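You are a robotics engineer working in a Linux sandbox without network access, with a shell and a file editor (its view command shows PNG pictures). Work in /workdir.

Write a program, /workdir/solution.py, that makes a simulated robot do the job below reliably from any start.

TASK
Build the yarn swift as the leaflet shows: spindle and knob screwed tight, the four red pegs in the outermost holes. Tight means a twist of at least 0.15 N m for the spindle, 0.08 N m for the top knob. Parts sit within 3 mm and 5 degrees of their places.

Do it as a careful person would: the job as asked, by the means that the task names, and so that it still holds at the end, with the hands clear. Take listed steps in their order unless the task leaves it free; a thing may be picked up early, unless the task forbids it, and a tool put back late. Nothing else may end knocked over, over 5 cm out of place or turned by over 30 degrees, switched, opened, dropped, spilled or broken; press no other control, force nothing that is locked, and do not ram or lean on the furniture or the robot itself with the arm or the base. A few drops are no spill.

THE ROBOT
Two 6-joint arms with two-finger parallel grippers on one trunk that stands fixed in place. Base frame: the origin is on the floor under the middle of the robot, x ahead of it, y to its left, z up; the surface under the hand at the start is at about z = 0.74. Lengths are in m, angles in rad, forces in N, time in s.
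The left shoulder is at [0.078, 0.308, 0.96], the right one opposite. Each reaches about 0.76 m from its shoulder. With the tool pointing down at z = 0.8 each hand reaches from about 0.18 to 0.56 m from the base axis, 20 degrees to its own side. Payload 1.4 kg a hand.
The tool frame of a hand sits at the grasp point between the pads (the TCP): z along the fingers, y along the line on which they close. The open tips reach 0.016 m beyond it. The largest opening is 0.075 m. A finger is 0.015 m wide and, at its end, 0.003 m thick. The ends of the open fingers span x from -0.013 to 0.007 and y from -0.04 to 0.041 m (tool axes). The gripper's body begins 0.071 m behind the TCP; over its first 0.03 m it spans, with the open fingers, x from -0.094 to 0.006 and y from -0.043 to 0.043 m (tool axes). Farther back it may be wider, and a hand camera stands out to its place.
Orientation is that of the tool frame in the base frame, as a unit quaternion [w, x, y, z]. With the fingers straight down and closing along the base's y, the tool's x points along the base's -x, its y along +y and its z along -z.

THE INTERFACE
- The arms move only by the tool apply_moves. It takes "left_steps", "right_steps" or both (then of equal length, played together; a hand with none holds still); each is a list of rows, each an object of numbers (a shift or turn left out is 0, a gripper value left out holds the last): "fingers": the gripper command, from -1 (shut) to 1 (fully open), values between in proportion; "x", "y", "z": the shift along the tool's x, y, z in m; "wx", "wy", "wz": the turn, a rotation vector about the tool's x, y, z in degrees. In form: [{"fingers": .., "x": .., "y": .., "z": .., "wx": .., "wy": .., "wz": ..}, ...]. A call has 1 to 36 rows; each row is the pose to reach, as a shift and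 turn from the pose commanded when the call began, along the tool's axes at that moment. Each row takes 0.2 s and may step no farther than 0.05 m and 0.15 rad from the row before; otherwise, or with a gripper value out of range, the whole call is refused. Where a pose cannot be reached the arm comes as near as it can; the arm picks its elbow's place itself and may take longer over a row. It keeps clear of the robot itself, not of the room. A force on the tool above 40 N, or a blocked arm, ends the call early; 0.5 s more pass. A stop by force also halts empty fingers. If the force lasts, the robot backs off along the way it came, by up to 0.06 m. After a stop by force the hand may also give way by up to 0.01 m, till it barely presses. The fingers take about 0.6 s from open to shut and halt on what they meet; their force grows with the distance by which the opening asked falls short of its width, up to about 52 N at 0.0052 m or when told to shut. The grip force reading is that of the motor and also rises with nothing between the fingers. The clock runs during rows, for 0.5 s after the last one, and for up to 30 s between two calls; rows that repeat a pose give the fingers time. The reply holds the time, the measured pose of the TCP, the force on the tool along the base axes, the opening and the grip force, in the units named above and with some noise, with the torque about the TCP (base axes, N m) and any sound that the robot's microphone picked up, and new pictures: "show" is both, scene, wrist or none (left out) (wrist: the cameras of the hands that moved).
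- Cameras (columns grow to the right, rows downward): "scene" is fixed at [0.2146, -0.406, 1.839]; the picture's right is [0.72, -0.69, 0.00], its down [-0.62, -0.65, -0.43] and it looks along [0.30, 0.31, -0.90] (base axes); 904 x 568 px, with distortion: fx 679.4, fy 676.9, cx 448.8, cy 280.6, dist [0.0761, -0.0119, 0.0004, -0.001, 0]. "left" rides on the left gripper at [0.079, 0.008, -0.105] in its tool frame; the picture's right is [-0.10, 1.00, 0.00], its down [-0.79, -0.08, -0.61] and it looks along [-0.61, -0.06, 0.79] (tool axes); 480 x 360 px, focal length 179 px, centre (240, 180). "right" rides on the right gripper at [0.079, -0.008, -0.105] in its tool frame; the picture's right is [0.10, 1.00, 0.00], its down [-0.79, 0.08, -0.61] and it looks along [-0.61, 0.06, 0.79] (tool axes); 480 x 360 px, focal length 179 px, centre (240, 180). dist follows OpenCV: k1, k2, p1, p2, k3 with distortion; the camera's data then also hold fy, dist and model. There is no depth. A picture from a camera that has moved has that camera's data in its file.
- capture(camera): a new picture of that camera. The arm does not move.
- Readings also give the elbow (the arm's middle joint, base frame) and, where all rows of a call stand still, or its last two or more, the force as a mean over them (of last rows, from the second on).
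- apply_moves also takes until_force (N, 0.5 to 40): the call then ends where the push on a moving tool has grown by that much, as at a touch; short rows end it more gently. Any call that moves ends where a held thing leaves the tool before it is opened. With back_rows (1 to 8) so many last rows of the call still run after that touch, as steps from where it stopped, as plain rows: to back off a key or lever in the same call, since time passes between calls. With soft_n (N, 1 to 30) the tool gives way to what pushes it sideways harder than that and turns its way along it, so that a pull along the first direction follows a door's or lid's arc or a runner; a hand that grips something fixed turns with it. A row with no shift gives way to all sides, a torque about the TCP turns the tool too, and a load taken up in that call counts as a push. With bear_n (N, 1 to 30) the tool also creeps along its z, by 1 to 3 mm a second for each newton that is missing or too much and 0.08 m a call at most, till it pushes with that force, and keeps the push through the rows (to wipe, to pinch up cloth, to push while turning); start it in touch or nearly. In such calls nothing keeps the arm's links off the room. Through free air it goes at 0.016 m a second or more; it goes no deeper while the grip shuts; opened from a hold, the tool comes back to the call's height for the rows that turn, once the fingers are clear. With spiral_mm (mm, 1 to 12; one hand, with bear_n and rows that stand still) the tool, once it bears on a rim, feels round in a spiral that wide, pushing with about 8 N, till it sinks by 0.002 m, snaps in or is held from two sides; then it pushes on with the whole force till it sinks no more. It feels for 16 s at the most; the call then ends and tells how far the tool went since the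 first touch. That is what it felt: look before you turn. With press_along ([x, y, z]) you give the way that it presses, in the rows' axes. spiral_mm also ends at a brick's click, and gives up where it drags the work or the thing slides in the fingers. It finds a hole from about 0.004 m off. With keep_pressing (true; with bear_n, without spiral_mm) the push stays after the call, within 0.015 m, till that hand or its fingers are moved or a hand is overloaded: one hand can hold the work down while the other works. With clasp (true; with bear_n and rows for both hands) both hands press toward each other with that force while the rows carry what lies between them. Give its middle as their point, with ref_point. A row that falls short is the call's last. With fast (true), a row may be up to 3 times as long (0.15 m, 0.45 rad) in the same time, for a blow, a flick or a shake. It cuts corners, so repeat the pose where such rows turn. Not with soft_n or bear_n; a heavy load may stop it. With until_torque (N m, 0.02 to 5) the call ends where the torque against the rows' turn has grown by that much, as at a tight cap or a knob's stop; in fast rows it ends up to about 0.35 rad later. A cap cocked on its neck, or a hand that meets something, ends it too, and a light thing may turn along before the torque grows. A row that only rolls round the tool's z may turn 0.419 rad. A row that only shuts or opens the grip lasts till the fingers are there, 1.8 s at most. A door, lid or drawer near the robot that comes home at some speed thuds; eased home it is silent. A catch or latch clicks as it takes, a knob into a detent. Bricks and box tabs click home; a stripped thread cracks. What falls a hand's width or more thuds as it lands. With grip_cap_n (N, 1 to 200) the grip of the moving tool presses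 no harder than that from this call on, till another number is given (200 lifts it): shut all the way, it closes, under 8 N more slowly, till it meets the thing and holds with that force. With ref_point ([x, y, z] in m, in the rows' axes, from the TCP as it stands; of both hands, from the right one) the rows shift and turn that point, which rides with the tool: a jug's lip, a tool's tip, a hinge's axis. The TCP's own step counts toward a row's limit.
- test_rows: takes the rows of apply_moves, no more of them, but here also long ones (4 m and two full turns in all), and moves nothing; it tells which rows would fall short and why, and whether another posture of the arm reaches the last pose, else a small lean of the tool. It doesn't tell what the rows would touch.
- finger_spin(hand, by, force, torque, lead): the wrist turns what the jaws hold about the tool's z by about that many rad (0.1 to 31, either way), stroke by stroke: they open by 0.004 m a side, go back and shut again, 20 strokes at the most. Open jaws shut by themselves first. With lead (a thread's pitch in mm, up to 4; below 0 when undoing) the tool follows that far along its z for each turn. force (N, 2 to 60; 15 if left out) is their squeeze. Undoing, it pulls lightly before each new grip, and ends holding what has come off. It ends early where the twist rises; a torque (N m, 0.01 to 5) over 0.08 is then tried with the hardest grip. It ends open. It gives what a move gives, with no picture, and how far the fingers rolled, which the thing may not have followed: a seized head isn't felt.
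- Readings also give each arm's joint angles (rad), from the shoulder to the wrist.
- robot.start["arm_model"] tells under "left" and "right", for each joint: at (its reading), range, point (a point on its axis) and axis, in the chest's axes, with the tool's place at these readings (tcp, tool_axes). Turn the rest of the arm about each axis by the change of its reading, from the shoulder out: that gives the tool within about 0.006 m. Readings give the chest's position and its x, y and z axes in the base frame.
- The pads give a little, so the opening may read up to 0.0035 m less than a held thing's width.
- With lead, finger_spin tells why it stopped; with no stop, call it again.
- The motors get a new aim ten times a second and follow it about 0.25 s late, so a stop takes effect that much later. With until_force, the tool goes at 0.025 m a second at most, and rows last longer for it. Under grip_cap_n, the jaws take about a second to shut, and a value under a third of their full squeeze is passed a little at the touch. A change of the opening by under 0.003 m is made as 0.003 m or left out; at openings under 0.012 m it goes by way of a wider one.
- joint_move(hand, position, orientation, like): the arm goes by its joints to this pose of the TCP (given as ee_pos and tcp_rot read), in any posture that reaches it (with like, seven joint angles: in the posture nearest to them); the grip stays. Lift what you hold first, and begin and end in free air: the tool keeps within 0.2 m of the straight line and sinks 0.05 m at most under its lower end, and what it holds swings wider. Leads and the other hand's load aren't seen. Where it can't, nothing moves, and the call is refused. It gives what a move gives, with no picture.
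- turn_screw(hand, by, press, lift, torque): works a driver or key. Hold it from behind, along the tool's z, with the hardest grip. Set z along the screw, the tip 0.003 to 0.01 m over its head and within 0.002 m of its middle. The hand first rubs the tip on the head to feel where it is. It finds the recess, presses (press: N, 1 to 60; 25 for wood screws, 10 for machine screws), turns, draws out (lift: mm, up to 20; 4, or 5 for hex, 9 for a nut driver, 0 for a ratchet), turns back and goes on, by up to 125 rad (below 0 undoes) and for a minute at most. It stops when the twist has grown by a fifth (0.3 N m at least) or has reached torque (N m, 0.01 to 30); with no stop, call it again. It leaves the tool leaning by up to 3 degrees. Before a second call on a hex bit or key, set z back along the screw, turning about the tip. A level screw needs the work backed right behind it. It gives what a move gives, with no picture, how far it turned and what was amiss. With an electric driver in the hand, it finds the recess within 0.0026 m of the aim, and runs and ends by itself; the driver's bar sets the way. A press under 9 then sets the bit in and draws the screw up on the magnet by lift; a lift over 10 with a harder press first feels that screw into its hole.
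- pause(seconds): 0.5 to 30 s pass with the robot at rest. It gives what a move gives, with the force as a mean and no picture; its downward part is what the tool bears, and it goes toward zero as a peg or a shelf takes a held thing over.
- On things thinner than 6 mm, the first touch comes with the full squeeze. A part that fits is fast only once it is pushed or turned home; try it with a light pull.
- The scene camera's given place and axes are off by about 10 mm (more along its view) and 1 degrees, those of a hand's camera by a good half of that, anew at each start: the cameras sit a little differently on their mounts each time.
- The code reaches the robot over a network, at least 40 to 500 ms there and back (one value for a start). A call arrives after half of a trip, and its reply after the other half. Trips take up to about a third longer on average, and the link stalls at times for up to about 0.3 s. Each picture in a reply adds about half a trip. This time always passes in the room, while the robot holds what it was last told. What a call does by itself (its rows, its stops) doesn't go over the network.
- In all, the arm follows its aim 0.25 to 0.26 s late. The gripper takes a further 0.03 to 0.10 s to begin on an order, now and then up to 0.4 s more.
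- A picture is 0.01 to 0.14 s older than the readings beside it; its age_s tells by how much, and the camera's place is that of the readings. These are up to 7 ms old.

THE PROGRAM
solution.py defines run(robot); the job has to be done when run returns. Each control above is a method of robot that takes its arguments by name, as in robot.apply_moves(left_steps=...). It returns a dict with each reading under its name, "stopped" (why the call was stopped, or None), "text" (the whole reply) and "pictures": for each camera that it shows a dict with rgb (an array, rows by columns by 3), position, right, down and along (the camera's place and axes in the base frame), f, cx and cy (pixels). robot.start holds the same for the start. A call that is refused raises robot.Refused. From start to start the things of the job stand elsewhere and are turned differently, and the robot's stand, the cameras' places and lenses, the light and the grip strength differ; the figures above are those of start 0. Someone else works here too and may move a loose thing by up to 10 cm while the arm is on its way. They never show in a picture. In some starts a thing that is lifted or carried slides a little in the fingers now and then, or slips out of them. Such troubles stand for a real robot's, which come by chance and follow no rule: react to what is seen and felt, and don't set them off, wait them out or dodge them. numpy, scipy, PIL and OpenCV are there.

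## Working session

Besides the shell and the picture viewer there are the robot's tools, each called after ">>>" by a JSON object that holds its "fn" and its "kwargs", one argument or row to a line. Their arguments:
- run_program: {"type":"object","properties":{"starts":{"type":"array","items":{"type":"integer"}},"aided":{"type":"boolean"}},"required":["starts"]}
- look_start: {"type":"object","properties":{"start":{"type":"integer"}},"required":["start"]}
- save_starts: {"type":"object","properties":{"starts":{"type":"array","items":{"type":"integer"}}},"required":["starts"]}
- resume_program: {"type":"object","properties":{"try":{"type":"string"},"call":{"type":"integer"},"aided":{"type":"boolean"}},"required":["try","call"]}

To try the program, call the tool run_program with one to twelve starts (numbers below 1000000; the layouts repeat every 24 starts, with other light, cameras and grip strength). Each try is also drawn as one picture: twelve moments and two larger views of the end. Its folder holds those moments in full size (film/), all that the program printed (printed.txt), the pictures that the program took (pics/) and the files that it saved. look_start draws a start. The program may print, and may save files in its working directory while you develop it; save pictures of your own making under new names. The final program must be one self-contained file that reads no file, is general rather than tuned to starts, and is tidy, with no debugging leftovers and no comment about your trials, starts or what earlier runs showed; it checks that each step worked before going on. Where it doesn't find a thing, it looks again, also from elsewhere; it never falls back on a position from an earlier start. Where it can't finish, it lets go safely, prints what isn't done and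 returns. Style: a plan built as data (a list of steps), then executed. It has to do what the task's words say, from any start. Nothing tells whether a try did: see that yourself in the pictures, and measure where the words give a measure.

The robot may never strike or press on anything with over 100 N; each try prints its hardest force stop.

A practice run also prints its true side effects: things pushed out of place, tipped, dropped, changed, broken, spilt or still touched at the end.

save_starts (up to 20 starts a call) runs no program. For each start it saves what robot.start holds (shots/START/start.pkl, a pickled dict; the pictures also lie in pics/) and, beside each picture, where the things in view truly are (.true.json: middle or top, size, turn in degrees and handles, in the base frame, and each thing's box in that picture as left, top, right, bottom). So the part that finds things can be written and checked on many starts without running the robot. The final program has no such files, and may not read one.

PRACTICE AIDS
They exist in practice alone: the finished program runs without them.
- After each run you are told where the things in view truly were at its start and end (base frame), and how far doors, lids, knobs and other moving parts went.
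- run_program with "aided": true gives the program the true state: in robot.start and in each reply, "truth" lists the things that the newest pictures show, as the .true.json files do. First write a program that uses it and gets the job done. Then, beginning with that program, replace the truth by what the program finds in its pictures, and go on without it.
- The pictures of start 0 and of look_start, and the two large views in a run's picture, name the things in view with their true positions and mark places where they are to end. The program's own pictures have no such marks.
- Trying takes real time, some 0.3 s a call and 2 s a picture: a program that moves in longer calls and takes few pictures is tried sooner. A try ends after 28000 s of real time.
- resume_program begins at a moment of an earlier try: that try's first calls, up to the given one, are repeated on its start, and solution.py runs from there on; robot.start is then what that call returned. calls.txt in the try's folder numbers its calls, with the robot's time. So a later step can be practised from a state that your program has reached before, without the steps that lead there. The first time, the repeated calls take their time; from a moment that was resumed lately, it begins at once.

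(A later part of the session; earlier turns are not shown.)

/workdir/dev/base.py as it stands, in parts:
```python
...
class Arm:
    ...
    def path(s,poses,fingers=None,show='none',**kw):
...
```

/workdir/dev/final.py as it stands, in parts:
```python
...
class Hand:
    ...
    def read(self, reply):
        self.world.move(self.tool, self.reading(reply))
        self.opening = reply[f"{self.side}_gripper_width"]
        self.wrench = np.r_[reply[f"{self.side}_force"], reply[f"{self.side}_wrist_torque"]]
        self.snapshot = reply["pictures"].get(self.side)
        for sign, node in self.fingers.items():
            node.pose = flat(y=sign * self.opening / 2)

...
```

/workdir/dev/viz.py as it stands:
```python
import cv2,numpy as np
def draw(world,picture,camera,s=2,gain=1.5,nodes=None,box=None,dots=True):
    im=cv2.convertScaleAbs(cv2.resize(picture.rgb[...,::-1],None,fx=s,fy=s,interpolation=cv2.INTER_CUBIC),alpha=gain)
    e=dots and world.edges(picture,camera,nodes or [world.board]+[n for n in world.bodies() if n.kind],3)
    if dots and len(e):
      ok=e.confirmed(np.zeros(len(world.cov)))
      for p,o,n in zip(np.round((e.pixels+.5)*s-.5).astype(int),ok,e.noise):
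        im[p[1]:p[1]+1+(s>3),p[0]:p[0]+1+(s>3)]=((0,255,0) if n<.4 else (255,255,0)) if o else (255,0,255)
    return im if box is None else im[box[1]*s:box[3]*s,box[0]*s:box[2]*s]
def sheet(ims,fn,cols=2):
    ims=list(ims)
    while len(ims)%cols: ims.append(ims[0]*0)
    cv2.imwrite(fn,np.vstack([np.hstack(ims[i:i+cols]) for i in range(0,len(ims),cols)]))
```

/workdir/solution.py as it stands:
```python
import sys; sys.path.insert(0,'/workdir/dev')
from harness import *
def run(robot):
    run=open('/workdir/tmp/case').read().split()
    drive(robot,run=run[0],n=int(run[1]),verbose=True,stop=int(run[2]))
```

```bash
cd /workdir && cat dev/wrapper.py; cat dev/ends.py
```

```text
import sys; sys.path.insert(0,'/workdir/dev')
from harness import *
def run(robot): drive(robot,verbose=True,attempts=4)
"""ends.py batch side [starts]: the last wrist picture of each try"""
import sys,glob,cv2,numpy as np;sys.path.insert(0,'/workdir/dev')
from viz import sheet
ims=[]
for d in sorted(glob.glob(f'/workdir/runs/{sys.argv[1]}_start*')):
    if sys.argv[3:] and d.split('start')[-1] not in sys.argv[3:]: continue
    f=sorted(glob.glob(f'{d}/pics/*_{sys.argv[2]}*.png'),key=lambda f:int(f.split('/')[-1].split('_')[0]))[-1]
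    im=cv2.convertScaleAbs(cv2.imread(f)[0:300],alpha=1.5)
    cv2.putText(im,d.split('start')[-1],(4,16),0,.55,(0,255,255),1);ims.append(im)
sheet(ims,'/workdir/tmp/w.png',2 if len(ims)<5 else 3)
```

```bash
cd /workdir && cp dev/final.py solution.py && python3 -c "import ast;ast.parse(open('solution.py').read())" && grep -n "open(\|truth\|TRACE\|pickle" solution.py
```

```text
828:        """Brings the camera's pose near enough to the truth that single edges can be told apart."""
```

>>> {"fn": "run_program", "kwargs": {
  "starts": [400,401,402,403,404,405,406,407,408,409,410,411]
}}

```text
start 400: the program ran to its end; ended at 1119 s after 488 calls; force stops 0; side effects: none; picture: runs/071_start400/film.png
truly, at the start (base frame, m): studded foot middle [0.485, 0.1, 0.763], turned -90.0 degrees; cross foot middle [0.475, -0.235, 0.758], turned 0.0 degrees; wooden collar middle [0.58, -0.085, 0.768], turned 26.0 degrees; bearing ring middle [0.559, -0.149, 0.752], turned -157.0 degrees; lower arm middle [0.278, 0.1, 0.757], turned -90.0 degrees; upper arm middle [0.338, 0.1, 0.757], turned -90.0 degrees; brass washer middle [0.305, -0.17, 0.758], turned -90.0 degrees; skein peg middle [0.56, 0.425, 0.796], turned -90.0 degrees; skein peg middle [0.49, 0.425, 0.796], turned -90.0 degrees; skein peg middle [0.56, 0.37, 0.796], turned -90.0 degrees; skein peg middle [0.49, 0.37, 0.796], turned -90.0 degrees; spindle middle [0.56, 0.29, 0.788], turned -90.0 degrees; top knob middle [0.45, -0.155, 0.757], turned -90.0 degrees; tea towel middle [0.402, 0.601, 0.76], its own corners [[0.445, 0.588, 0.741], [0.481, 0.708, 0.742], [0.404, 0.688, 0.742], [0.287, 0.544, 0.741]], 24% lying open; work board middle [0.43, 0.1, 0.752], turned -90.0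 degrees; swift leaflet middle [0.725, -0.228, 0.873], turned -91.0 degrees
truly, at the end (base frame, m): studded foot middle [0.405, 0.13, 0.764], turned -100.0 degrees; cross foot middle [0.405, 0.13, 0.758], turned -10.0 degrees; wooden collar middle [0.405, 0.131, 0.788], turned 47.0 degrees; lower arm middle [0.405, 0.131, 0.825], turned 80.0 degrees; upper arm middle [0.405, 0.131, 0.825], turned -12.0 degrees; brass washer middle [0.405, 0.131, 0.836], turned -64.0 degrees; skein peg middle [0.437, 0.318, 0.868], turned -109.0 degrees; skein peg middle [0.218, 0.169, 0.868], turned -171.0 degrees; skein peg middle [0.591, 0.093, 0.868], turned -141.0 degrees; skein peg middle [0.373, -0.056, 0.868], turned -161.0 degrees; top knob middle [0.405, 0.13, 0.848], turned -61.0 degrees; tea towel middle [0.402, 0.601, 0.76], its own corners [[0.445, 0.588, 0.741], [0.481, 0.708, 0.742], [0.404, 0.688, 0.742], [0.287, 0.544, 0.741]], 24% lying open; work board middle [0.43, 0.1, 0.752], turned -90.0 degrees
The yarn swift is built.

start 401: the program ran to its end; ended at 1292 s after 545 calls; force stops 0; side effects: none; picture: runs/071_start401/film.png
truly, at the start (base frame, m): studded foot middle [0.502, 0.059, 0.763], turned -90.0 degrees; cross foot middle [0.493, -0.276, 0.758], turned 0.0 degrees; wooden collar middle [0.566, -0.058, 0.768], turned 75.0 degrees; bearing ring middle [0.362, -0.378, 0.744], turned -81.0 degrees; lower arm middle [0.295, 0.059, 0.757], turned -90.0 degrees; upper arm middle [0.355, 0.059, 0.757], turned -90.0 degrees; brass washer middle [0.323, -0.211, 0.758], turned -90.0 degrees; skein peg middle [0.576, 0.384, 0.796], turned -90.0 degrees; skein peg middle [0.506, 0.384, 0.796], turned -90.0 degrees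; skein peg middle [0.576, 0.329, 0.796], turned -90.0 degrees; skein peg middle [0.506, 0.329, 0.796], turned -90.0 degrees; spindle middle [0.576, 0.249, 0.788], turned -90.0 degrees; top knob middle [0.467, -0.196, 0.757], turned -90.0 degrees; tea towel middle [0.402, 0.551, 0.76], its own corners [[0.445, 0.538, 0.741], [0.481, 0.658, 0.742], [0.404, 0.638, 0.742], [0.287, 0.494, 0.741]], 24% lying open; work board middle [0.447, 0.059, 0.752], turned -90.0 degrees; swift leaflet middle [0.745, -0.29, 0.873], turned -90.0 degrees
truly, at the end (base frame, m): studded foot middle [0.413, 0.114, 0.764], turned -119.0 degrees; cross foot middle [0.413, 0.114, 0.758], turned -28.0 degrees; wooden collar middle [0.413, 0.114, 0.788], turned 86.0 degrees; lower arm middle [0.413, 0.114, 0.825], turned 61.0 degrees; upper arm middle [0.413, 0.114, 0.825], turned -30.0 degrees; brass washer middle [0.413, 0.114, 0.836], turned -97.0 degrees; skein peg middle [0.507, 0.28, 0.868], turned -130.0 degrees; skein peg middle [0.249, 0.21, 0.868], turned 177.0 degrees; skein peg middle [0.577, 0.018, 0.868], turned -138.0 degrees; top knob middle [0.413, 0.114, 0.848], turned -70.0 degrees; tea towel middle [0.402, 0.551, 0.76], its own corners [[0.445, 0.538, 0.741], [0.481, 0.658, 0.742], [0.404, 0.638, 0.742], [0.287, 0.494, 0.741]], 24% lying open
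The yarn swift is built.

start 402: the program ran to its end; ended at 1196 s after 519 calls; force stops 0; side effects: none; picture: runs/071_start402/film.png
truly, at the start (base frame, m): studded foot middle [0.442, 0.006, 0.763], turned -90.0 degrees; cross foot middle [0.433, -0.329, 0.758], turned 0.0 degrees; wooden collar middle [0.51, -0.18, 0.768], turned 151.0 degrees; bearing ring middle [0.508, -0.259, 0.752], turned -90.0 degrees; lower arm middle [0.235, 0.005, 0.757], turned -90.0 degrees; upper arm middle [0.295, 0.005, 0.757], turned -90.0 degrees; brass washer middle [0.263, -0.265, 0.758], turned -90.0 degrees; skein peg middle [0.516, 0.331, 0.796], turned -90.0 degrees; skein peg middle [0.446, 0.331, 0.796], turned -90.0 degrees; skein peg middle [0.516, 0.276, 0.796], turned -90.0 degrees; skein peg middle [0.446, 0.276, 0.796], turned -90.0 degrees; spindle middle [0.516, 0.196, 0.788], turned -90.0 degrees; top knob middle [0.408, -0.249, 0.757], turned -90.0 degrees; tea towel middle [0.352, 0.501, 0.76], its own corners [[0.395, 0.488, 0.741], [0.431, 0.608, 0.742], [0.354, 0.588, 0.742], [0.237, 0.444, 0.741]], 24% lying open; work board middle [0.387, 0.005, 0.752], turned -90.0 degrees; swift leaflet middle [0.69, -0.333, 0.873], turned -88.0 degrees
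truly, at the end (base frame, m): studded foot middle [0.4, 0.129, 0.764], turned -91.0 degrees; cross foot middle [0.4, 0.129, 0.758], turned -1.0 degrees; wooden collar middle [0.4, 0.128, 0.788], turned 170.0 degrees; bearing ring middle [0.399, 0.128, 0.812], turned -61.0 degrees; lower arm middle [0.4, 0.129, 0.825], turned -89.0 degrees; upper arm middle [0.4, 0.129, 0.825], turned 0.0 degrees; brass washer middle [0.401, 0.129, 0.836], turned -105.0 degrees; skein peg middle [0.398, 0.319, 0.868], turned -91.0 degrees; skein peg middle [0.59, 0.129, 0.868], turned -110.0 degrees; skein peg middle [0.402, -0.062, 0.868], turned -130.0 degrees; top knob middle [0.4, 0.129, 0.848], turned -53.0 degrees; tea towel middle [0.352, 0.501, 0.76], its own corners [[0.395, 0.488, 0.741], [0.431, 0.608, 0.742], [0.354, 0.588, 0.742], [0.237, 0.444, 0.741]], 24% lying open; orange t-shirt middle [0.646, 0.508, 0.773], its own corners (two of the hem, then the upper outer ends) [[0.689, 0.493, 0.741], [0.635, 0.488, 0.741], [0.547, 0.489, 0.741], [0.691, 0.56, 0.741]], the middle of its top edge [0.616, 0.51, 0.797], 19% lying open
put the collar on: the collar is not where it was
The yarn swift is built.

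start 403: the program ran to its end; ended at 1351 s after 503 calls; force stops 0; side effects: none; picture: runs/071_start403/film.png
truly, at the start (base frame, m): studded foot middle [0.441, 0.157, 0.763], turned -91.0 degrees; cross foot middle [0.428, -0.178, 0.758], turned -1.0 degrees; wooden collar middle [0.514, 0.003, 0.768], turned -105.0 degrees; bearing ring middle [0.51, -0.117, 0.752], turned 178.0 degrees; lower arm middle [0.234, 0.159, 0.757], turned -91.0 degrees; upper arm middle [0.294, 0.158, 0.757], turned -91.0 degrees; brass washer middle [0.258, -0.111, 0.758], turned -91.0 degrees; skein peg middle [0.519, 0.481, 0.796], turned -91.0 degrees; skein peg middle [0.449, 0.482, 0.796], turned -91.0 degrees; skein peg middle [0.518, 0.426, 0.796], turned -91.0 degrees; skein peg middle [0.448, 0.427, 0.796], turned -91.0 degrees; spindle middle [0.518, 0.346, 0.788], turned -91.0 degrees; top knob middle [0.404, -0.098, 0.757], turned -91.0 degrees; work board middle [0.386, 0.157, 0.752], turned -91.0 degrees; swift leaflet middle [0.696, -0.102, 0.873], turned -89.0 degrees
truly, at the end (base frame, m): studded foot middle [0.4, 0.124, 0.764], turned -96.0 degrees; cross foot middle [0.4, 0.123, 0.758], turned -6.0 degrees; wooden collar middle [0.4, 0.124, 0.788], turned -96.0 degrees; bearing ring middle [0.4, 0.124, 0.812], turned -157.0 degrees; lower arm middle [0.401, 0.124, 0.825], turned -96.0 degrees; upper arm middle [0.401, 0.124, 0.825], turned -8.0 degrees; brass washer middle [0.4, 0.124, 0.836], turned -65.0 degrees; skein peg middle [0.42, 0.313, 0.868], turned -115.0 degrees; skein peg middle [0.212, 0.149, 0.868], turned -166.0 degrees; skein peg middle [0.589, 0.098, 0.868], turned -137.0 degrees; skein peg middle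 [0.381, -0.065, 0.868], turned -166.0 degrees; top knob middle [0.4, 0.124, 0.848], turned -78.0 degrees; tea towel middle [0.352, 0.651, 0.76], its own corners [[0.395, 0.638, 0.741], [0.431, 0.758, 0.742], [0.354, 0.738, 0.742], [0.237, 0.594, 0.741]], 24% lying open; work board middle [0.386, 0.158, 0.752], turned -91.0 degrees
put the collar on: the collar is not where it was
The yarn swift is built.

start 404: the program ran to its end; ended at 1264 s after 512 calls; force stops 0; side effects: none; picture: runs/071_start404/film.png
truly, at the start (base frame, m): studded foot middle [0.491, -0.036, 0.763], turned -91.0 degrees; cross foot middle [0.473, -0.37, 0.758], turned -1.0 degrees; wooden collar middle [0.577, -0.219, 0.768], turned -84.0 degrees; bearing ring middle [0.477, -0.464, 0.744], turned 49.0 degrees; lower arm middle [0.285, -0.03, 0.757], turned -91.0 degrees; upper arm middle [0.345, -0.032, 0.757], turned -91.0 degrees; brass washer middle [0.305, -0.301, 0.758], turned -91.0 degrees; skein peg middle [0.575, 0.287, 0.796], turned -91.0 degrees; skein peg middle [0.505, 0.289, 0.796], turned -91.0 degrees; skein peg middle [0.573, 0.232, 0.796], turned -91.0 degrees; skein peg middle [0.503, 0.234, 0.796], turned -91.0 degrees; spindle middle [0.571, 0.152, 0.788], turned -91.0 degrees; top knob middle [0.45, -0.29, 0.757], turned -91.0 degrees; tea towel middle [0.402, 0.451, 0.76], its own corners [[0.445, 0.438, 0.741], [0.481, 0.558, 0.742], [0.404, 0.538, 0.742], [0.287, 0.394, 0.741]], 24% lying open; work board middle [0.436, -0.034, 0.752], turned -91.0 degrees; orange t-shirt middle [0.696, 0.458, 0.773], its own corners (two of the hem, then the upper outer ends) [[0.739, 0.443, 0.741], [0.685, 0.438, 0.741], [0.597, 0.439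, 0.741], [0.741, 0.51, 0.741]], the middle of its top edge [0.666, 0.46, 0.797], 19% lying open
truly, at the end (base frame, m): studded foot middle [0.395, 0.086, 0.764], turned -97.0 degrees; cross foot middle [0.395, 0.087, 0.758], turned -6.0 degrees; wooden collar middle [0.394, 0.086, 0.788], turned -65.0 degrees; lower arm middle [0.394, 0.087, 0.825], turned -96.0 degrees; upper arm middle [0.394, 0.087, 0.825], turned 172.0 degrees; brass washer middle [0.394, 0.087, 0.836], turned -60.0 degrees; skein peg middle [0.414, 0.276, 0.868], turned -96.0 degrees; skein peg middle [0.583, 0.062, 0.868], turned -103.0 degrees; skein peg middle [0.375, -0.102, 0.868], turned -135.0 degrees; top knob middle [0.395, 0.086, 0.848], turned -60.0 degrees; tea towel middle [0.402, 0.451, 0.76], its own corners [[0.445, 0.438, 0.741], [0.481, 0.558, 0.742], [0.404, 0.538, 0.742], [0.287, 0.394, 0.741]], 24% lying open
The yarn swift is built.

start 405: the program ran to its end; ended at 1283 s after 534 calls; force stops 0; side effects: none; picture: runs/071_start405/film.png
truly, at the start (base frame, m): studded foot middle [0.537, 0.166, 0.763], turned -92.0 degrees; cross foot middle [0.517, -0.169, 0.758], turned -2.0 degrees; wooden collar middle [0.621, 0.019, 0.768], turned -23.0 degrees; bearing ring middle [0.419, -0.268, 0.744], turned 15.0 degrees; lower arm middle [0.33, 0.172, 0.757], turned -92.0 degrees; upper arm middle [0.39, 0.17, 0.757], turned -92.0 degrees; brass washer middle [0.349, -0.098, 0.758], turned -92.0 degrees; skein peg middle [0.622, 0.488, 0.796], turned -92.0 degrees; skein peg middle [0.552, 0.491, 0.796], turned -92.0 degrees; skein peg middle [0.62, 0.434, 0.796], turned -92.0 degrees; skein peg middle [0.55, 0.436, 0.796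], turned -92.0 degrees; spindle middle [0.618, 0.354, 0.788], turned -92.0 degrees; top knob middle [0.494, -0.088, 0.757], turned -92.0 degrees; tea towel middle [0.452, 0.651, 0.76], its own corners [[0.495, 0.638, 0.741], [0.531, 0.758, 0.742], [0.454, 0.738, 0.742], [0.337, 0.594, 0.741]], 24% lying open; work board middle [0.482, 0.168, 0.752], turned -92.0 degrees
truly, at the end (base frame, m): studded foot middle [0.428, 0.122, 0.764], turned -97.0 degrees; cross foot middle [0.428, 0.122, 0.758], turned 173.0 degrees; wooden collar middle [0.428, 0.122, 0.788], turned -19.0 degrees; lower arm middle [0.428, 0.122, 0.825], turned 84.0 degrees; upper arm middle [0.428, 0.122, 0.825], turned -8.0 degrees; brass washer middle [0.428, 0.122, 0.836], turned -67.0 degrees; skein peg middle [0.449, 0.311, 0.868], turned -115.0 degrees; skein peg middle [0.24, 0.149, 0.868], turned -157.0 degrees; skein peg middle [0.616, 0.095, 0.868], turned -137.0 degrees; skein peg middle [0.407, -0.067, 0.868], turned -156.0 degrees; top knob middle [0.428, 0.122, 0.848], turned -142.0 degrees; tea towel middle [0.452, 0.651, 0.76], its own corners [[0.495, 0.638, 0.741], [0.531, 0.758, 0.742], [0.454, 0.738, 0.742], [0.337, 0.594, 0.741]], 24% lying open; work board middle [0.482, 0.168, 0.752], turned -92.0 degrees
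The yarn swift is built.

start 406: the program ran to its end; ended at 1144 s after 503 calls; force stops 0; side effects: none; picture: runs/071_start406/film.png
truly, at the start (base frame, m): studded foot middle [0.487, 0.058, 0.763], turned -91.0 degrees; cross foot middle [0.471, -0.277, 0.758], turned -1.0 degrees; wooden collar middle [0.576, -0.129, 0.768], turned -58.0 degrees; bearing ring middle [0.535, -0.366, 0.744], turned -29.0 degrees; lower arm middle [0.28, 0.062, 0.757], turned -91.0 degrees; upper arm middle [0.34, 0.061, 0.757], turned -91.0 degrees; brass washer middle [0.302, -0.209, 0.758], turned -91.0 degrees; skein peg middle [0.568, 0.382, 0.796], turned -91.0 degrees; skein peg middle [0.498, 0.383, 0.796], turned -91.0 degrees; skein peg middle [0.567, 0.327, 0.796], turned -91.0 degrees; skein peg middle [0.497, 0.328, 0.796], turned -91.0 degrees; spindle middle [0.565, 0.247, 0.788], turned -91.0 degrees; top knob middle [0.447, -0.196, 0.757], turned -91.0 degrees; tea towel middle [0.402, 0.551, 0.76], its own corners [[0.445, 0.538, 0.741], [0.481, 0.658, 0.742], [0.404, 0.638, 0.742], [0.287, 0.494, 0.741]], 24% lying open; work board middle [0.432, 0.059, 0.752], turned -91.0 degrees
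truly, at the end (base frame, m): studded foot middle [0.408, 0.126, 0.764], turned -94.0 degrees; cross foot middle [0.408, 0.126, 0.758], turned -3.0 degrees; wooden collar middle [0.408, 0.126, 0.788], turned -74.0 degrees; lower arm middle [0.408, 0.126, 0.825], turned -92.0 degrees; upper arm middle [0.408, 0.125, 0.825], turned -2.0 degrees; brass washer middle [0.408, 0.125, 0.836], turned -67.0 degrees; skein peg middle [0.415, 0.316, 0.868], turned -102.0 degrees; skein peg middle [0.217, 0.132, 0.868], turned -153.0 degrees; skein peg middle [0.598, 0.119, 0.868], turned -111.0 degrees; skein peg middle [0.401, -0.064, 0.868], turned -133.0 degrees; top knob middle [0.408, 0.126, 0.848], turned -66.0 degrees; tea towel middle [0.402, 0.551, 0.76], its own corners [[0.445, 0.538, 0.741], [0.481, 0.658, 0.742], [0.404, 0.638, 0.742], [0.287, 0.494, 0.741]], 24% lying open
put the collar on: the collar is not where it was
The yarn swift is built.

start 407: the program ran to its end; ended at 1199 s after 490 calls; force stops 0; side effects: none; picture: runs/071_start407/film.png
truly, at the start (base frame, m): studded foot middle [0.485, 0.05, 0.763], turned -90.0 degrees; cross foot middle [0.451, -0.286, 0.758], turned 3.0 degrees; wooden collar middle [0.585, -0.207, 0.768], turned -170.0 degrees; bearing ring middle [0.502, -0.365, 0.744], turned -145.0 degrees; lower arm middle [0.278, 0.05, 0.757], turned -90.0 degrees; upper arm middle [0.338, 0.05, 0.757], turned -90.0 degrees; brass washer middle [0.305, -0.22, 0.758], turned -90.0 degrees; skein peg middle [0.56, 0.375, 0.796], turned -90.0 degrees; skein peg middle [0.49, 0.375, 0.796], turned -90.0 degrees; skein peg middle [0.56, 0.32, 0.796], turned -90.0 degrees; skein peg middle [0.49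, 0.32, 0.796], turned -90.0 degrees; spindle middle [0.56, 0.24, 0.788], turned -90.0 degrees; top knob middle [0.45, -0.205, 0.757], turned -90.0 degrees; tea towel middle [0.402, 0.551, 0.76], its own corners [[0.445, 0.538, 0.741], [0.481, 0.658, 0.742], [0.404, 0.638, 0.742], [0.287, 0.494, 0.741]], 24% lying open; work board middle [0.43, 0.05, 0.752], turned -90.0 degrees; swift leaflet middle [0.74, -0.241, 0.873], turned -87.0 degrees
truly, at the end (base frame, m): studded foot middle [0.413, 0.123, 0.764], turned -94.0 degrees; cross foot middle [0.413, 0.123, 0.758], turned -2.0 degrees; wooden collar middle [0.414, 0.123, 0.788], turned -144.0 degrees; lower arm middle [0.413, 0.124, 0.825], turned -93.0 degrees; upper arm middle [0.413, 0.124, 0.825], turned -5.0 degrees; brass washer middle [0.413, 0.124, 0.836], turned -84.0 degrees; skein peg middle [0.424, 0.313, 0.868], turned -105.0 degrees; skein peg middle [0.224, 0.14, 0.868], turned -156.0 degrees; skein peg middle [0.602, 0.106, 0.868], turned -114.0 degrees; skein peg middle [0.403, -0.066, 0.868], turned -143.0 degrees; top knob middle [0.413, 0.123, 0.848], turned -56.0 degrees; tea towel middle [0.402, 0.551, 0.76], its own corners [[0.445, 0.538, 0.741], [0.481, 0.658, 0.742], [0.404, 0.638, 0.742], [0.287, 0.494, 0.741]], 24% lying open
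set the knob on the spindle: the knob does not sit right
The yarn swift is built.

start 408: the program ran to its end; ended at 1309 s after 568 calls; force stops 0; side effects: none; picture: runs/071_start408/film.png
truly, at the start (base frame, m): studded foot middle [0.495, -0.001, 0.763], turned -89.0 degrees; cross foot middle [0.493, -0.336, 0.758], turned 1.0 degrees; wooden collar middle [0.575, -0.199, 0.768], turned -89.0 degrees; bearing ring middle [0.549, -0.259, 0.752], turned 30.0 degrees; lower arm middle [0.288, -0.006, 0.757], turned -89.0 degrees; upper arm middle [0.348, -0.005, 0.757], turned -89.0 degrees; brass washer middle [0.322, -0.276, 0.758], turned -89.0 degrees; skein peg middle [0.562, 0.326, 0.796], turned -89.0 degrees; skein peg middle [0.492, 0.324, 0.796], turned -89.0 degrees; skein peg middle [0.563, 0.271, 0.796], turned -89.0 degrees; skein peg middle [0.493, 0.269, 0.796], turned -89.0 degrees; spindle middle [0.565, 0.191, 0.788], turned -89.0 degrees; top knob middle [0.466, -0.257, 0.757], turned -89.0 degrees; tea towel middle [0.402, 0.501, 0.76], its own corners [[0.445, 0.488, 0.741], [0.481, 0.608, 0.742], [0.404, 0.588, 0.742], [0.287, 0.444, 0.741]], 24% lying open; work board middle [0.44, -0.003, 0.752], turned -89.0 degrees; swift leaflet middle [0.745, -0.34, 0.873], turned -90.0 degrees
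truly, at the end (base frame, m): studded foot middle [0.406, 0.118, 0.764], turned -94.0 degrees; cross foot middle [0.406, 0.118, 0.758], turned -2.0 degrees; wooden collar middle [0.406, 0.118, 0.788], turned -68.0 degrees; lower arm middle [0.406, 0.118, 0.825], turned -93.0 degrees; upper arm middle [0.406, 0.118, 0.825], turned -5.0 degrees; brass washer middle [0.406, 0.118, 0.836], turned -57.0 degrees; skein peg middle [0.417, 0.308, 0.868], turned -92.0 degrees; skein peg middle [0.217, 0.134, 0.868], turned -144.0 degrees; skein peg middle [0.596, 0.102, 0.868], turned -115.0 degrees; skein peg middle [0.396, -0.072, 0.868], turned -142.0 degrees; top knob middle [0.406, 0.118, 0.848], turned -55.0 degrees; tea towel middle [0.402, 0.501, 0.76], its own corners [[0.445, 0.488, 0.741], [0.481, 0.608, 0.742], [0.404, 0.588, 0.742], [0.287, 0.444, 0.741]], 24% lying open
put the collar on: the collar is not where it was
The yarn swift is built.

start 409: the program ran to its end; ended at 1335 s after 536 calls; force stops 0; side effects: none; picture: runs/071_start409/film.png
truly, at the start (base frame, m): studded foot middle [0.485, 0.0, 0.763], turned -90.0 degrees; cross foot middle [0.512, -0.352, 0.758], turned -178.0 degrees; wooden collar middle [0.556, -0.158, 0.768], turned -5.0 degrees; bearing ring middle [0.365, -0.437, 0.744], turned -1.0 degrees; lower arm middle [0.278, 0.0, 0.757], turned -90.0 degrees; upper arm middle [0.338, 0.0, 0.757], turned -90.0 degrees; brass washer middle [0.305, -0.27, 0.758], turned -90.0 degrees; skein peg middle [0.56, 0.325, 0.796], turned -90.0 degrees; skein peg middle [0.49, 0.325, 0.796], turned -90.0 degrees; skein peg middle [0.56, 0.27, 0.796], turned -90.0 degrees; skein peg middle [0.49, 0.27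, 0.796], turned -90.0 degrees; spindle middle [0.56, 0.19, 0.788], turned -90.0 degrees; top knob middle [0.45, -0.255, 0.757], turned -90.0 degrees; tea towel middle [0.402, 0.501, 0.76], its own corners [[0.445, 0.488, 0.741], [0.481, 0.608, 0.742], [0.404, 0.588, 0.742], [0.287, 0.444, 0.741]], 24% lying open; work board middle [0.43, 0.0, 0.752], turned -90.0 degrees
truly, at the end (base frame, m): studded foot middle [0.429, 0.12, 0.764], turned -118.0 degrees; cross foot middle [0.429, 0.12, 0.758], turned 153.0 degrees; wooden collar middle [0.429, 0.12, 0.788], turned 7.0 degrees; lower arm middle [0.429, 0.12, 0.825], turned -118.0 degrees; upper arm middle [0.429, 0.12, 0.825], turned 150.0 degrees; brass washer middle [0.429, 0.12, 0.836], turned -111.0 degrees; skein peg middle [0.518, 0.288, 0.868], turned -118.0 degrees; skein peg middle [0.264, 0.214, 0.868], turned -169.0 degrees; skein peg middle [0.594, 0.026, 0.868], turned -139.0 degrees; skein peg middle [0.34, -0.048, 0.868], turned -165.0 degrees; top knob middle [0.429, 0.12, 0.848], turned -59.0 degrees; tea towel middle [0.402, 0.501, 0.76], its own corners [[0.445, 0.488, 0.741], [0.481, 0.608, 0.742], [0.404, 0.588, 0.742], [0.287, 0.444, 0.741]], 24% lying open
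The yarn swift is built.

start 410: the program ran to its end; ended at 1393 s after 563 calls; force stops 0; side effects: none; picture: runs/071_start410/film.png
truly, at the start (base frame, m): studded foot middle [0.485, 0.05, 0.763], turned -90.0 degrees; cross foot middle [0.475, -0.285, 0.758], turned 0.0 degrees; wooden collar middle [0.588, -0.089, 0.768], turned 11.0 degrees; bearing ring middle [0.453, -0.37, 0.744], turned -128.0 degrees; lower arm middle [0.278, 0.05, 0.757], turned -90.0 degrees; upper arm middle [0.338, 0.05, 0.757], turned -90.0 degrees; brass washer middle [0.305, -0.22, 0.758], turned -90.0 degrees; skein peg middle [0.56, 0.375, 0.796], turned -90.0 degrees; skein peg middle [0.49, 0.375, 0.796], turned -90.0 degrees; skein peg middle [0.56, 0.32, 0.796], turned -90.0 degrees; skein peg middle [0.49, 0.32, 0.796], turned -90.0 degrees; spindle middle [0.56, 0.24, 0.788], turned -90.0 degrees; top knob middle [0.45, -0.205, 0.757], turned -90.0 degrees; tea towel middle [0.402, 0.551, 0.76], its own corners [[0.445, 0.538, 0.741], [0.481, 0.658, 0.742], [0.404, 0.638, 0.742], [0.287, 0.494, 0.741]], 24% lying open; work board middle [0.43, 0.05, 0.752], turned -90.0 degrees
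truly, at the end (base frame, m): studded foot middle [0.405, 0.121, 0.764], turned -103.0 degrees; cross foot middle [0.405, 0.12, 0.758], turned -13.0 degrees; wooden collar middle [0.406, 0.121, 0.788], turned 27.0 degrees; lower arm middle [0.405, 0.12, 0.825], turned -101.0 degrees; upper arm middle [0.405, 0.12, 0.825], turned -13.0 degrees; brass washer middle [0.405, 0.12, 0.836], turned -79.0 degrees; skein peg middle [0.441, 0.307, 0.868], turned -111.0 degrees; skein peg middle [0.219, 0.162, 0.868], turned -162.0 degrees; skein peg middle [0.59, 0.078, 0.868], turned -113.0 degrees; skein peg middle [0.369, -0.067, 0.868], turned -151.0 degrees; top knob middle [0.405, 0.121, 0.848], turned -57.0 degrees; tea towel middle [0.402, 0.551, 0.76], its own corners [[0.445, 0.538, 0.741], [0.481, 0.658, 0.742], [0.404, 0.638, 0.742], [0.287, 0.494, 0.741]], 24% lying open
lay the upper arm into the lower one: the lower arm is not where it was
The yarn swift is built.

start 411: the program ran to its end; ended at 1459 s after 613 calls; force stops 0; side effects: none; picture: runs/071_start411/film.png
truly, at the start (base frame, m): studded foot middle [0.435, 0.05, 0.763], turned -90.0 degrees; cross foot middle [0.425, -0.285, 0.758], turned 0.0 degrees; wooden collar middle [0.537, -0.084, 0.768], turned 22.0 degrees; bearing ring middle [0.526, -0.217, 0.752], turned -130.0 degrees; lower arm middle [0.228, 0.05, 0.757], turned -90.0 degrees; upper arm middle [0.288, 0.05, 0.757], turned -90.0 degrees; brass washer middle [0.255, -0.22, 0.758], turned -90.0 degrees; skein peg middle [0.51, 0.375, 0.796], turned -90.0 degrees; skein peg middle [0.44, 0.375, 0.796], turned -90.0 degrees; skein peg middle [0.51, 0.32, 0.796], turned -90.0 degrees; skein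 peg middle [0.44, 0.32, 0.796], turned -90.0 degrees; spindle middle [0.51, 0.24, 0.788], turned -90.0 degrees; top knob middle [0.4, -0.205, 0.757], turned -90.0 degrees; tea towel middle [0.352, 0.551, 0.76], its own corners [[0.395, 0.538, 0.741], [0.431, 0.658, 0.742], [0.354, 0.638, 0.742], [0.237, 0.494, 0.741]], 24% lying open; work board middle [0.38, 0.05, 0.752], turned -90.0 degrees; swift leaflet middle [0.688, -0.29, 0.873], turned -90.0 degrees
truly, at the end (base frame, m): studded foot middle [0.395, 0.118, 0.764], turned -97.0 degrees; cross foot middle [0.396, 0.118, 0.758], turned -7.0 degrees; wooden collar middle [0.396, 0.119, 0.788], turned 35.0 degrees; lower arm middle [0.395, 0.119, 0.825], turned -96.0 degrees; upper arm middle [0.395, 0.119, 0.825], turned -8.0 degrees; brass washer middle [0.395, 0.119, 0.836], turned -114.0 degrees; skein peg middle [0.417, 0.307, 0.868], turned -107.0 degrees; skein peg middle [0.207, 0.147, 0.868], turned -162.0 degrees; skein peg middle [0.583, 0.091, 0.868], turned -105.0 degrees; top knob middle [0.395, 0.118, 0.848], turned -58.0 degrees; tea towel middle [0.352, 0.551, 0.76], its own corners [[0.395, 0.538, 0.741], [0.431, 0.658, 0.742], [0.354, 0.638, 0.742], [0.237, 0.494, 0.741]], 24% lying open; orange t-shirt middle [0.646, 0.558, 0.773], its own corners (two of the hem, then the upper outer ends) [[0.689, 0.543, 0.741], [0.635, 0.538, 0.741], [0.547, 0.539, 0.741], [0.691, 0.61, 0.741]], the middle of its top edge [0.616, 0.56, 0.797], 19% lying open
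lay the upper arm into the lower one: the lower arm is not where it was
The yarn swift is built.
```

```bash
cd /workdir && cp dev/final.py tmp/solution_071.py && python3 dev/ends.py 071 l 401 402 404 411; ls runs/071_start401 runs/071_start401/film | head -40
```

```text
runs/071_start401:
calls.txt
film
film.png
pics
printed.txt
solution.py

runs/071_start401/film:
00_0s.png
01_38s.png
02_93s.png
03_135s.png
04_202s.png
05_289s.png
06_454s.png
07_627s.png
08_776s.png
09_906s.png
10_1119s.png
11_1292s.png
```

View /workdir/runs/071_start401/film.png

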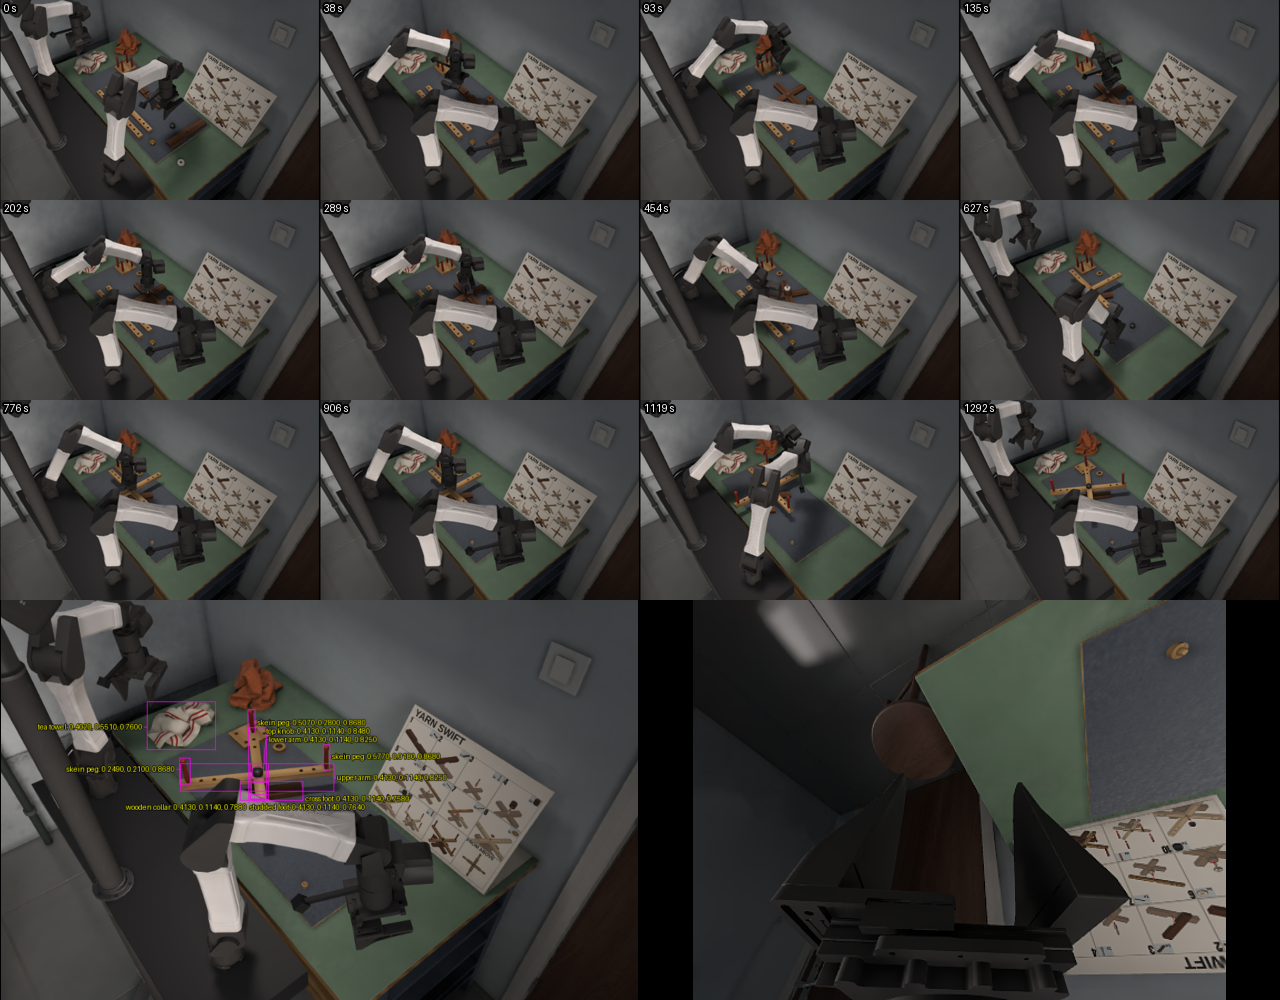

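```bash
cd /workdir && for s in 401 402 404 411; do ls runs/071_start$s/pics | grep png | sort -n | tail -4 | tr '\n' ' '; echo; done; python3 dev/ends.py 071 r 401 402 404 411
```

```text
590_left.png 598_left.png 599_left.png 600_left.png 
568_right.png 570_left.png 571_left.png 572_left.png 
562_right.png 564_left.png 565_left.png 566_left.png 
666_right.png 668_left.png 669_left.png 670_left.png 
```

View /workdir/tmp/w.png

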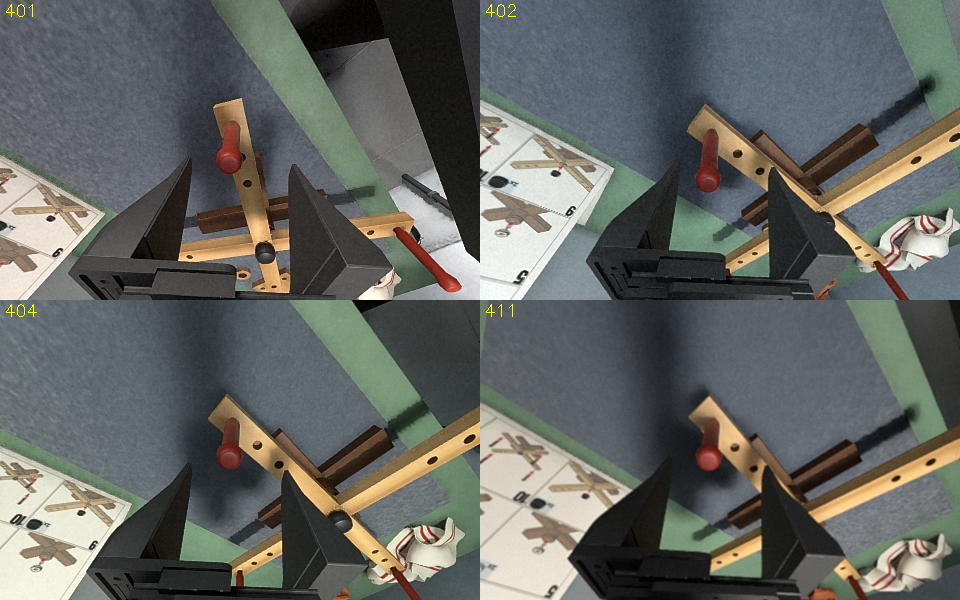

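```bash
cd /workdir && python3 - <<'P'
import sys,glob,cv2;sys.path.insert(0,'dev')
from viz import sheet
ims=[]
for s in (402,404):
    fs=sorted(glob.glob(f'runs/071_start{s}/pics/*_left*.png'),key=lambda f:int(f.split('/')[-1].split('_')[0]))[-9:]
    for f in fs[::3]+[]:
        im=cv2.convertScaleAbs(cv2.imread(f)[0:300],alpha=1.5)
        cv2.putText(im,f'{s} '+f.split('/')[-1],(4,16),0,.55,(0,255,255),1);ims.append(im)
sheet(ims,'tmp/w.png',3)
P
```

```text
(no output)
```

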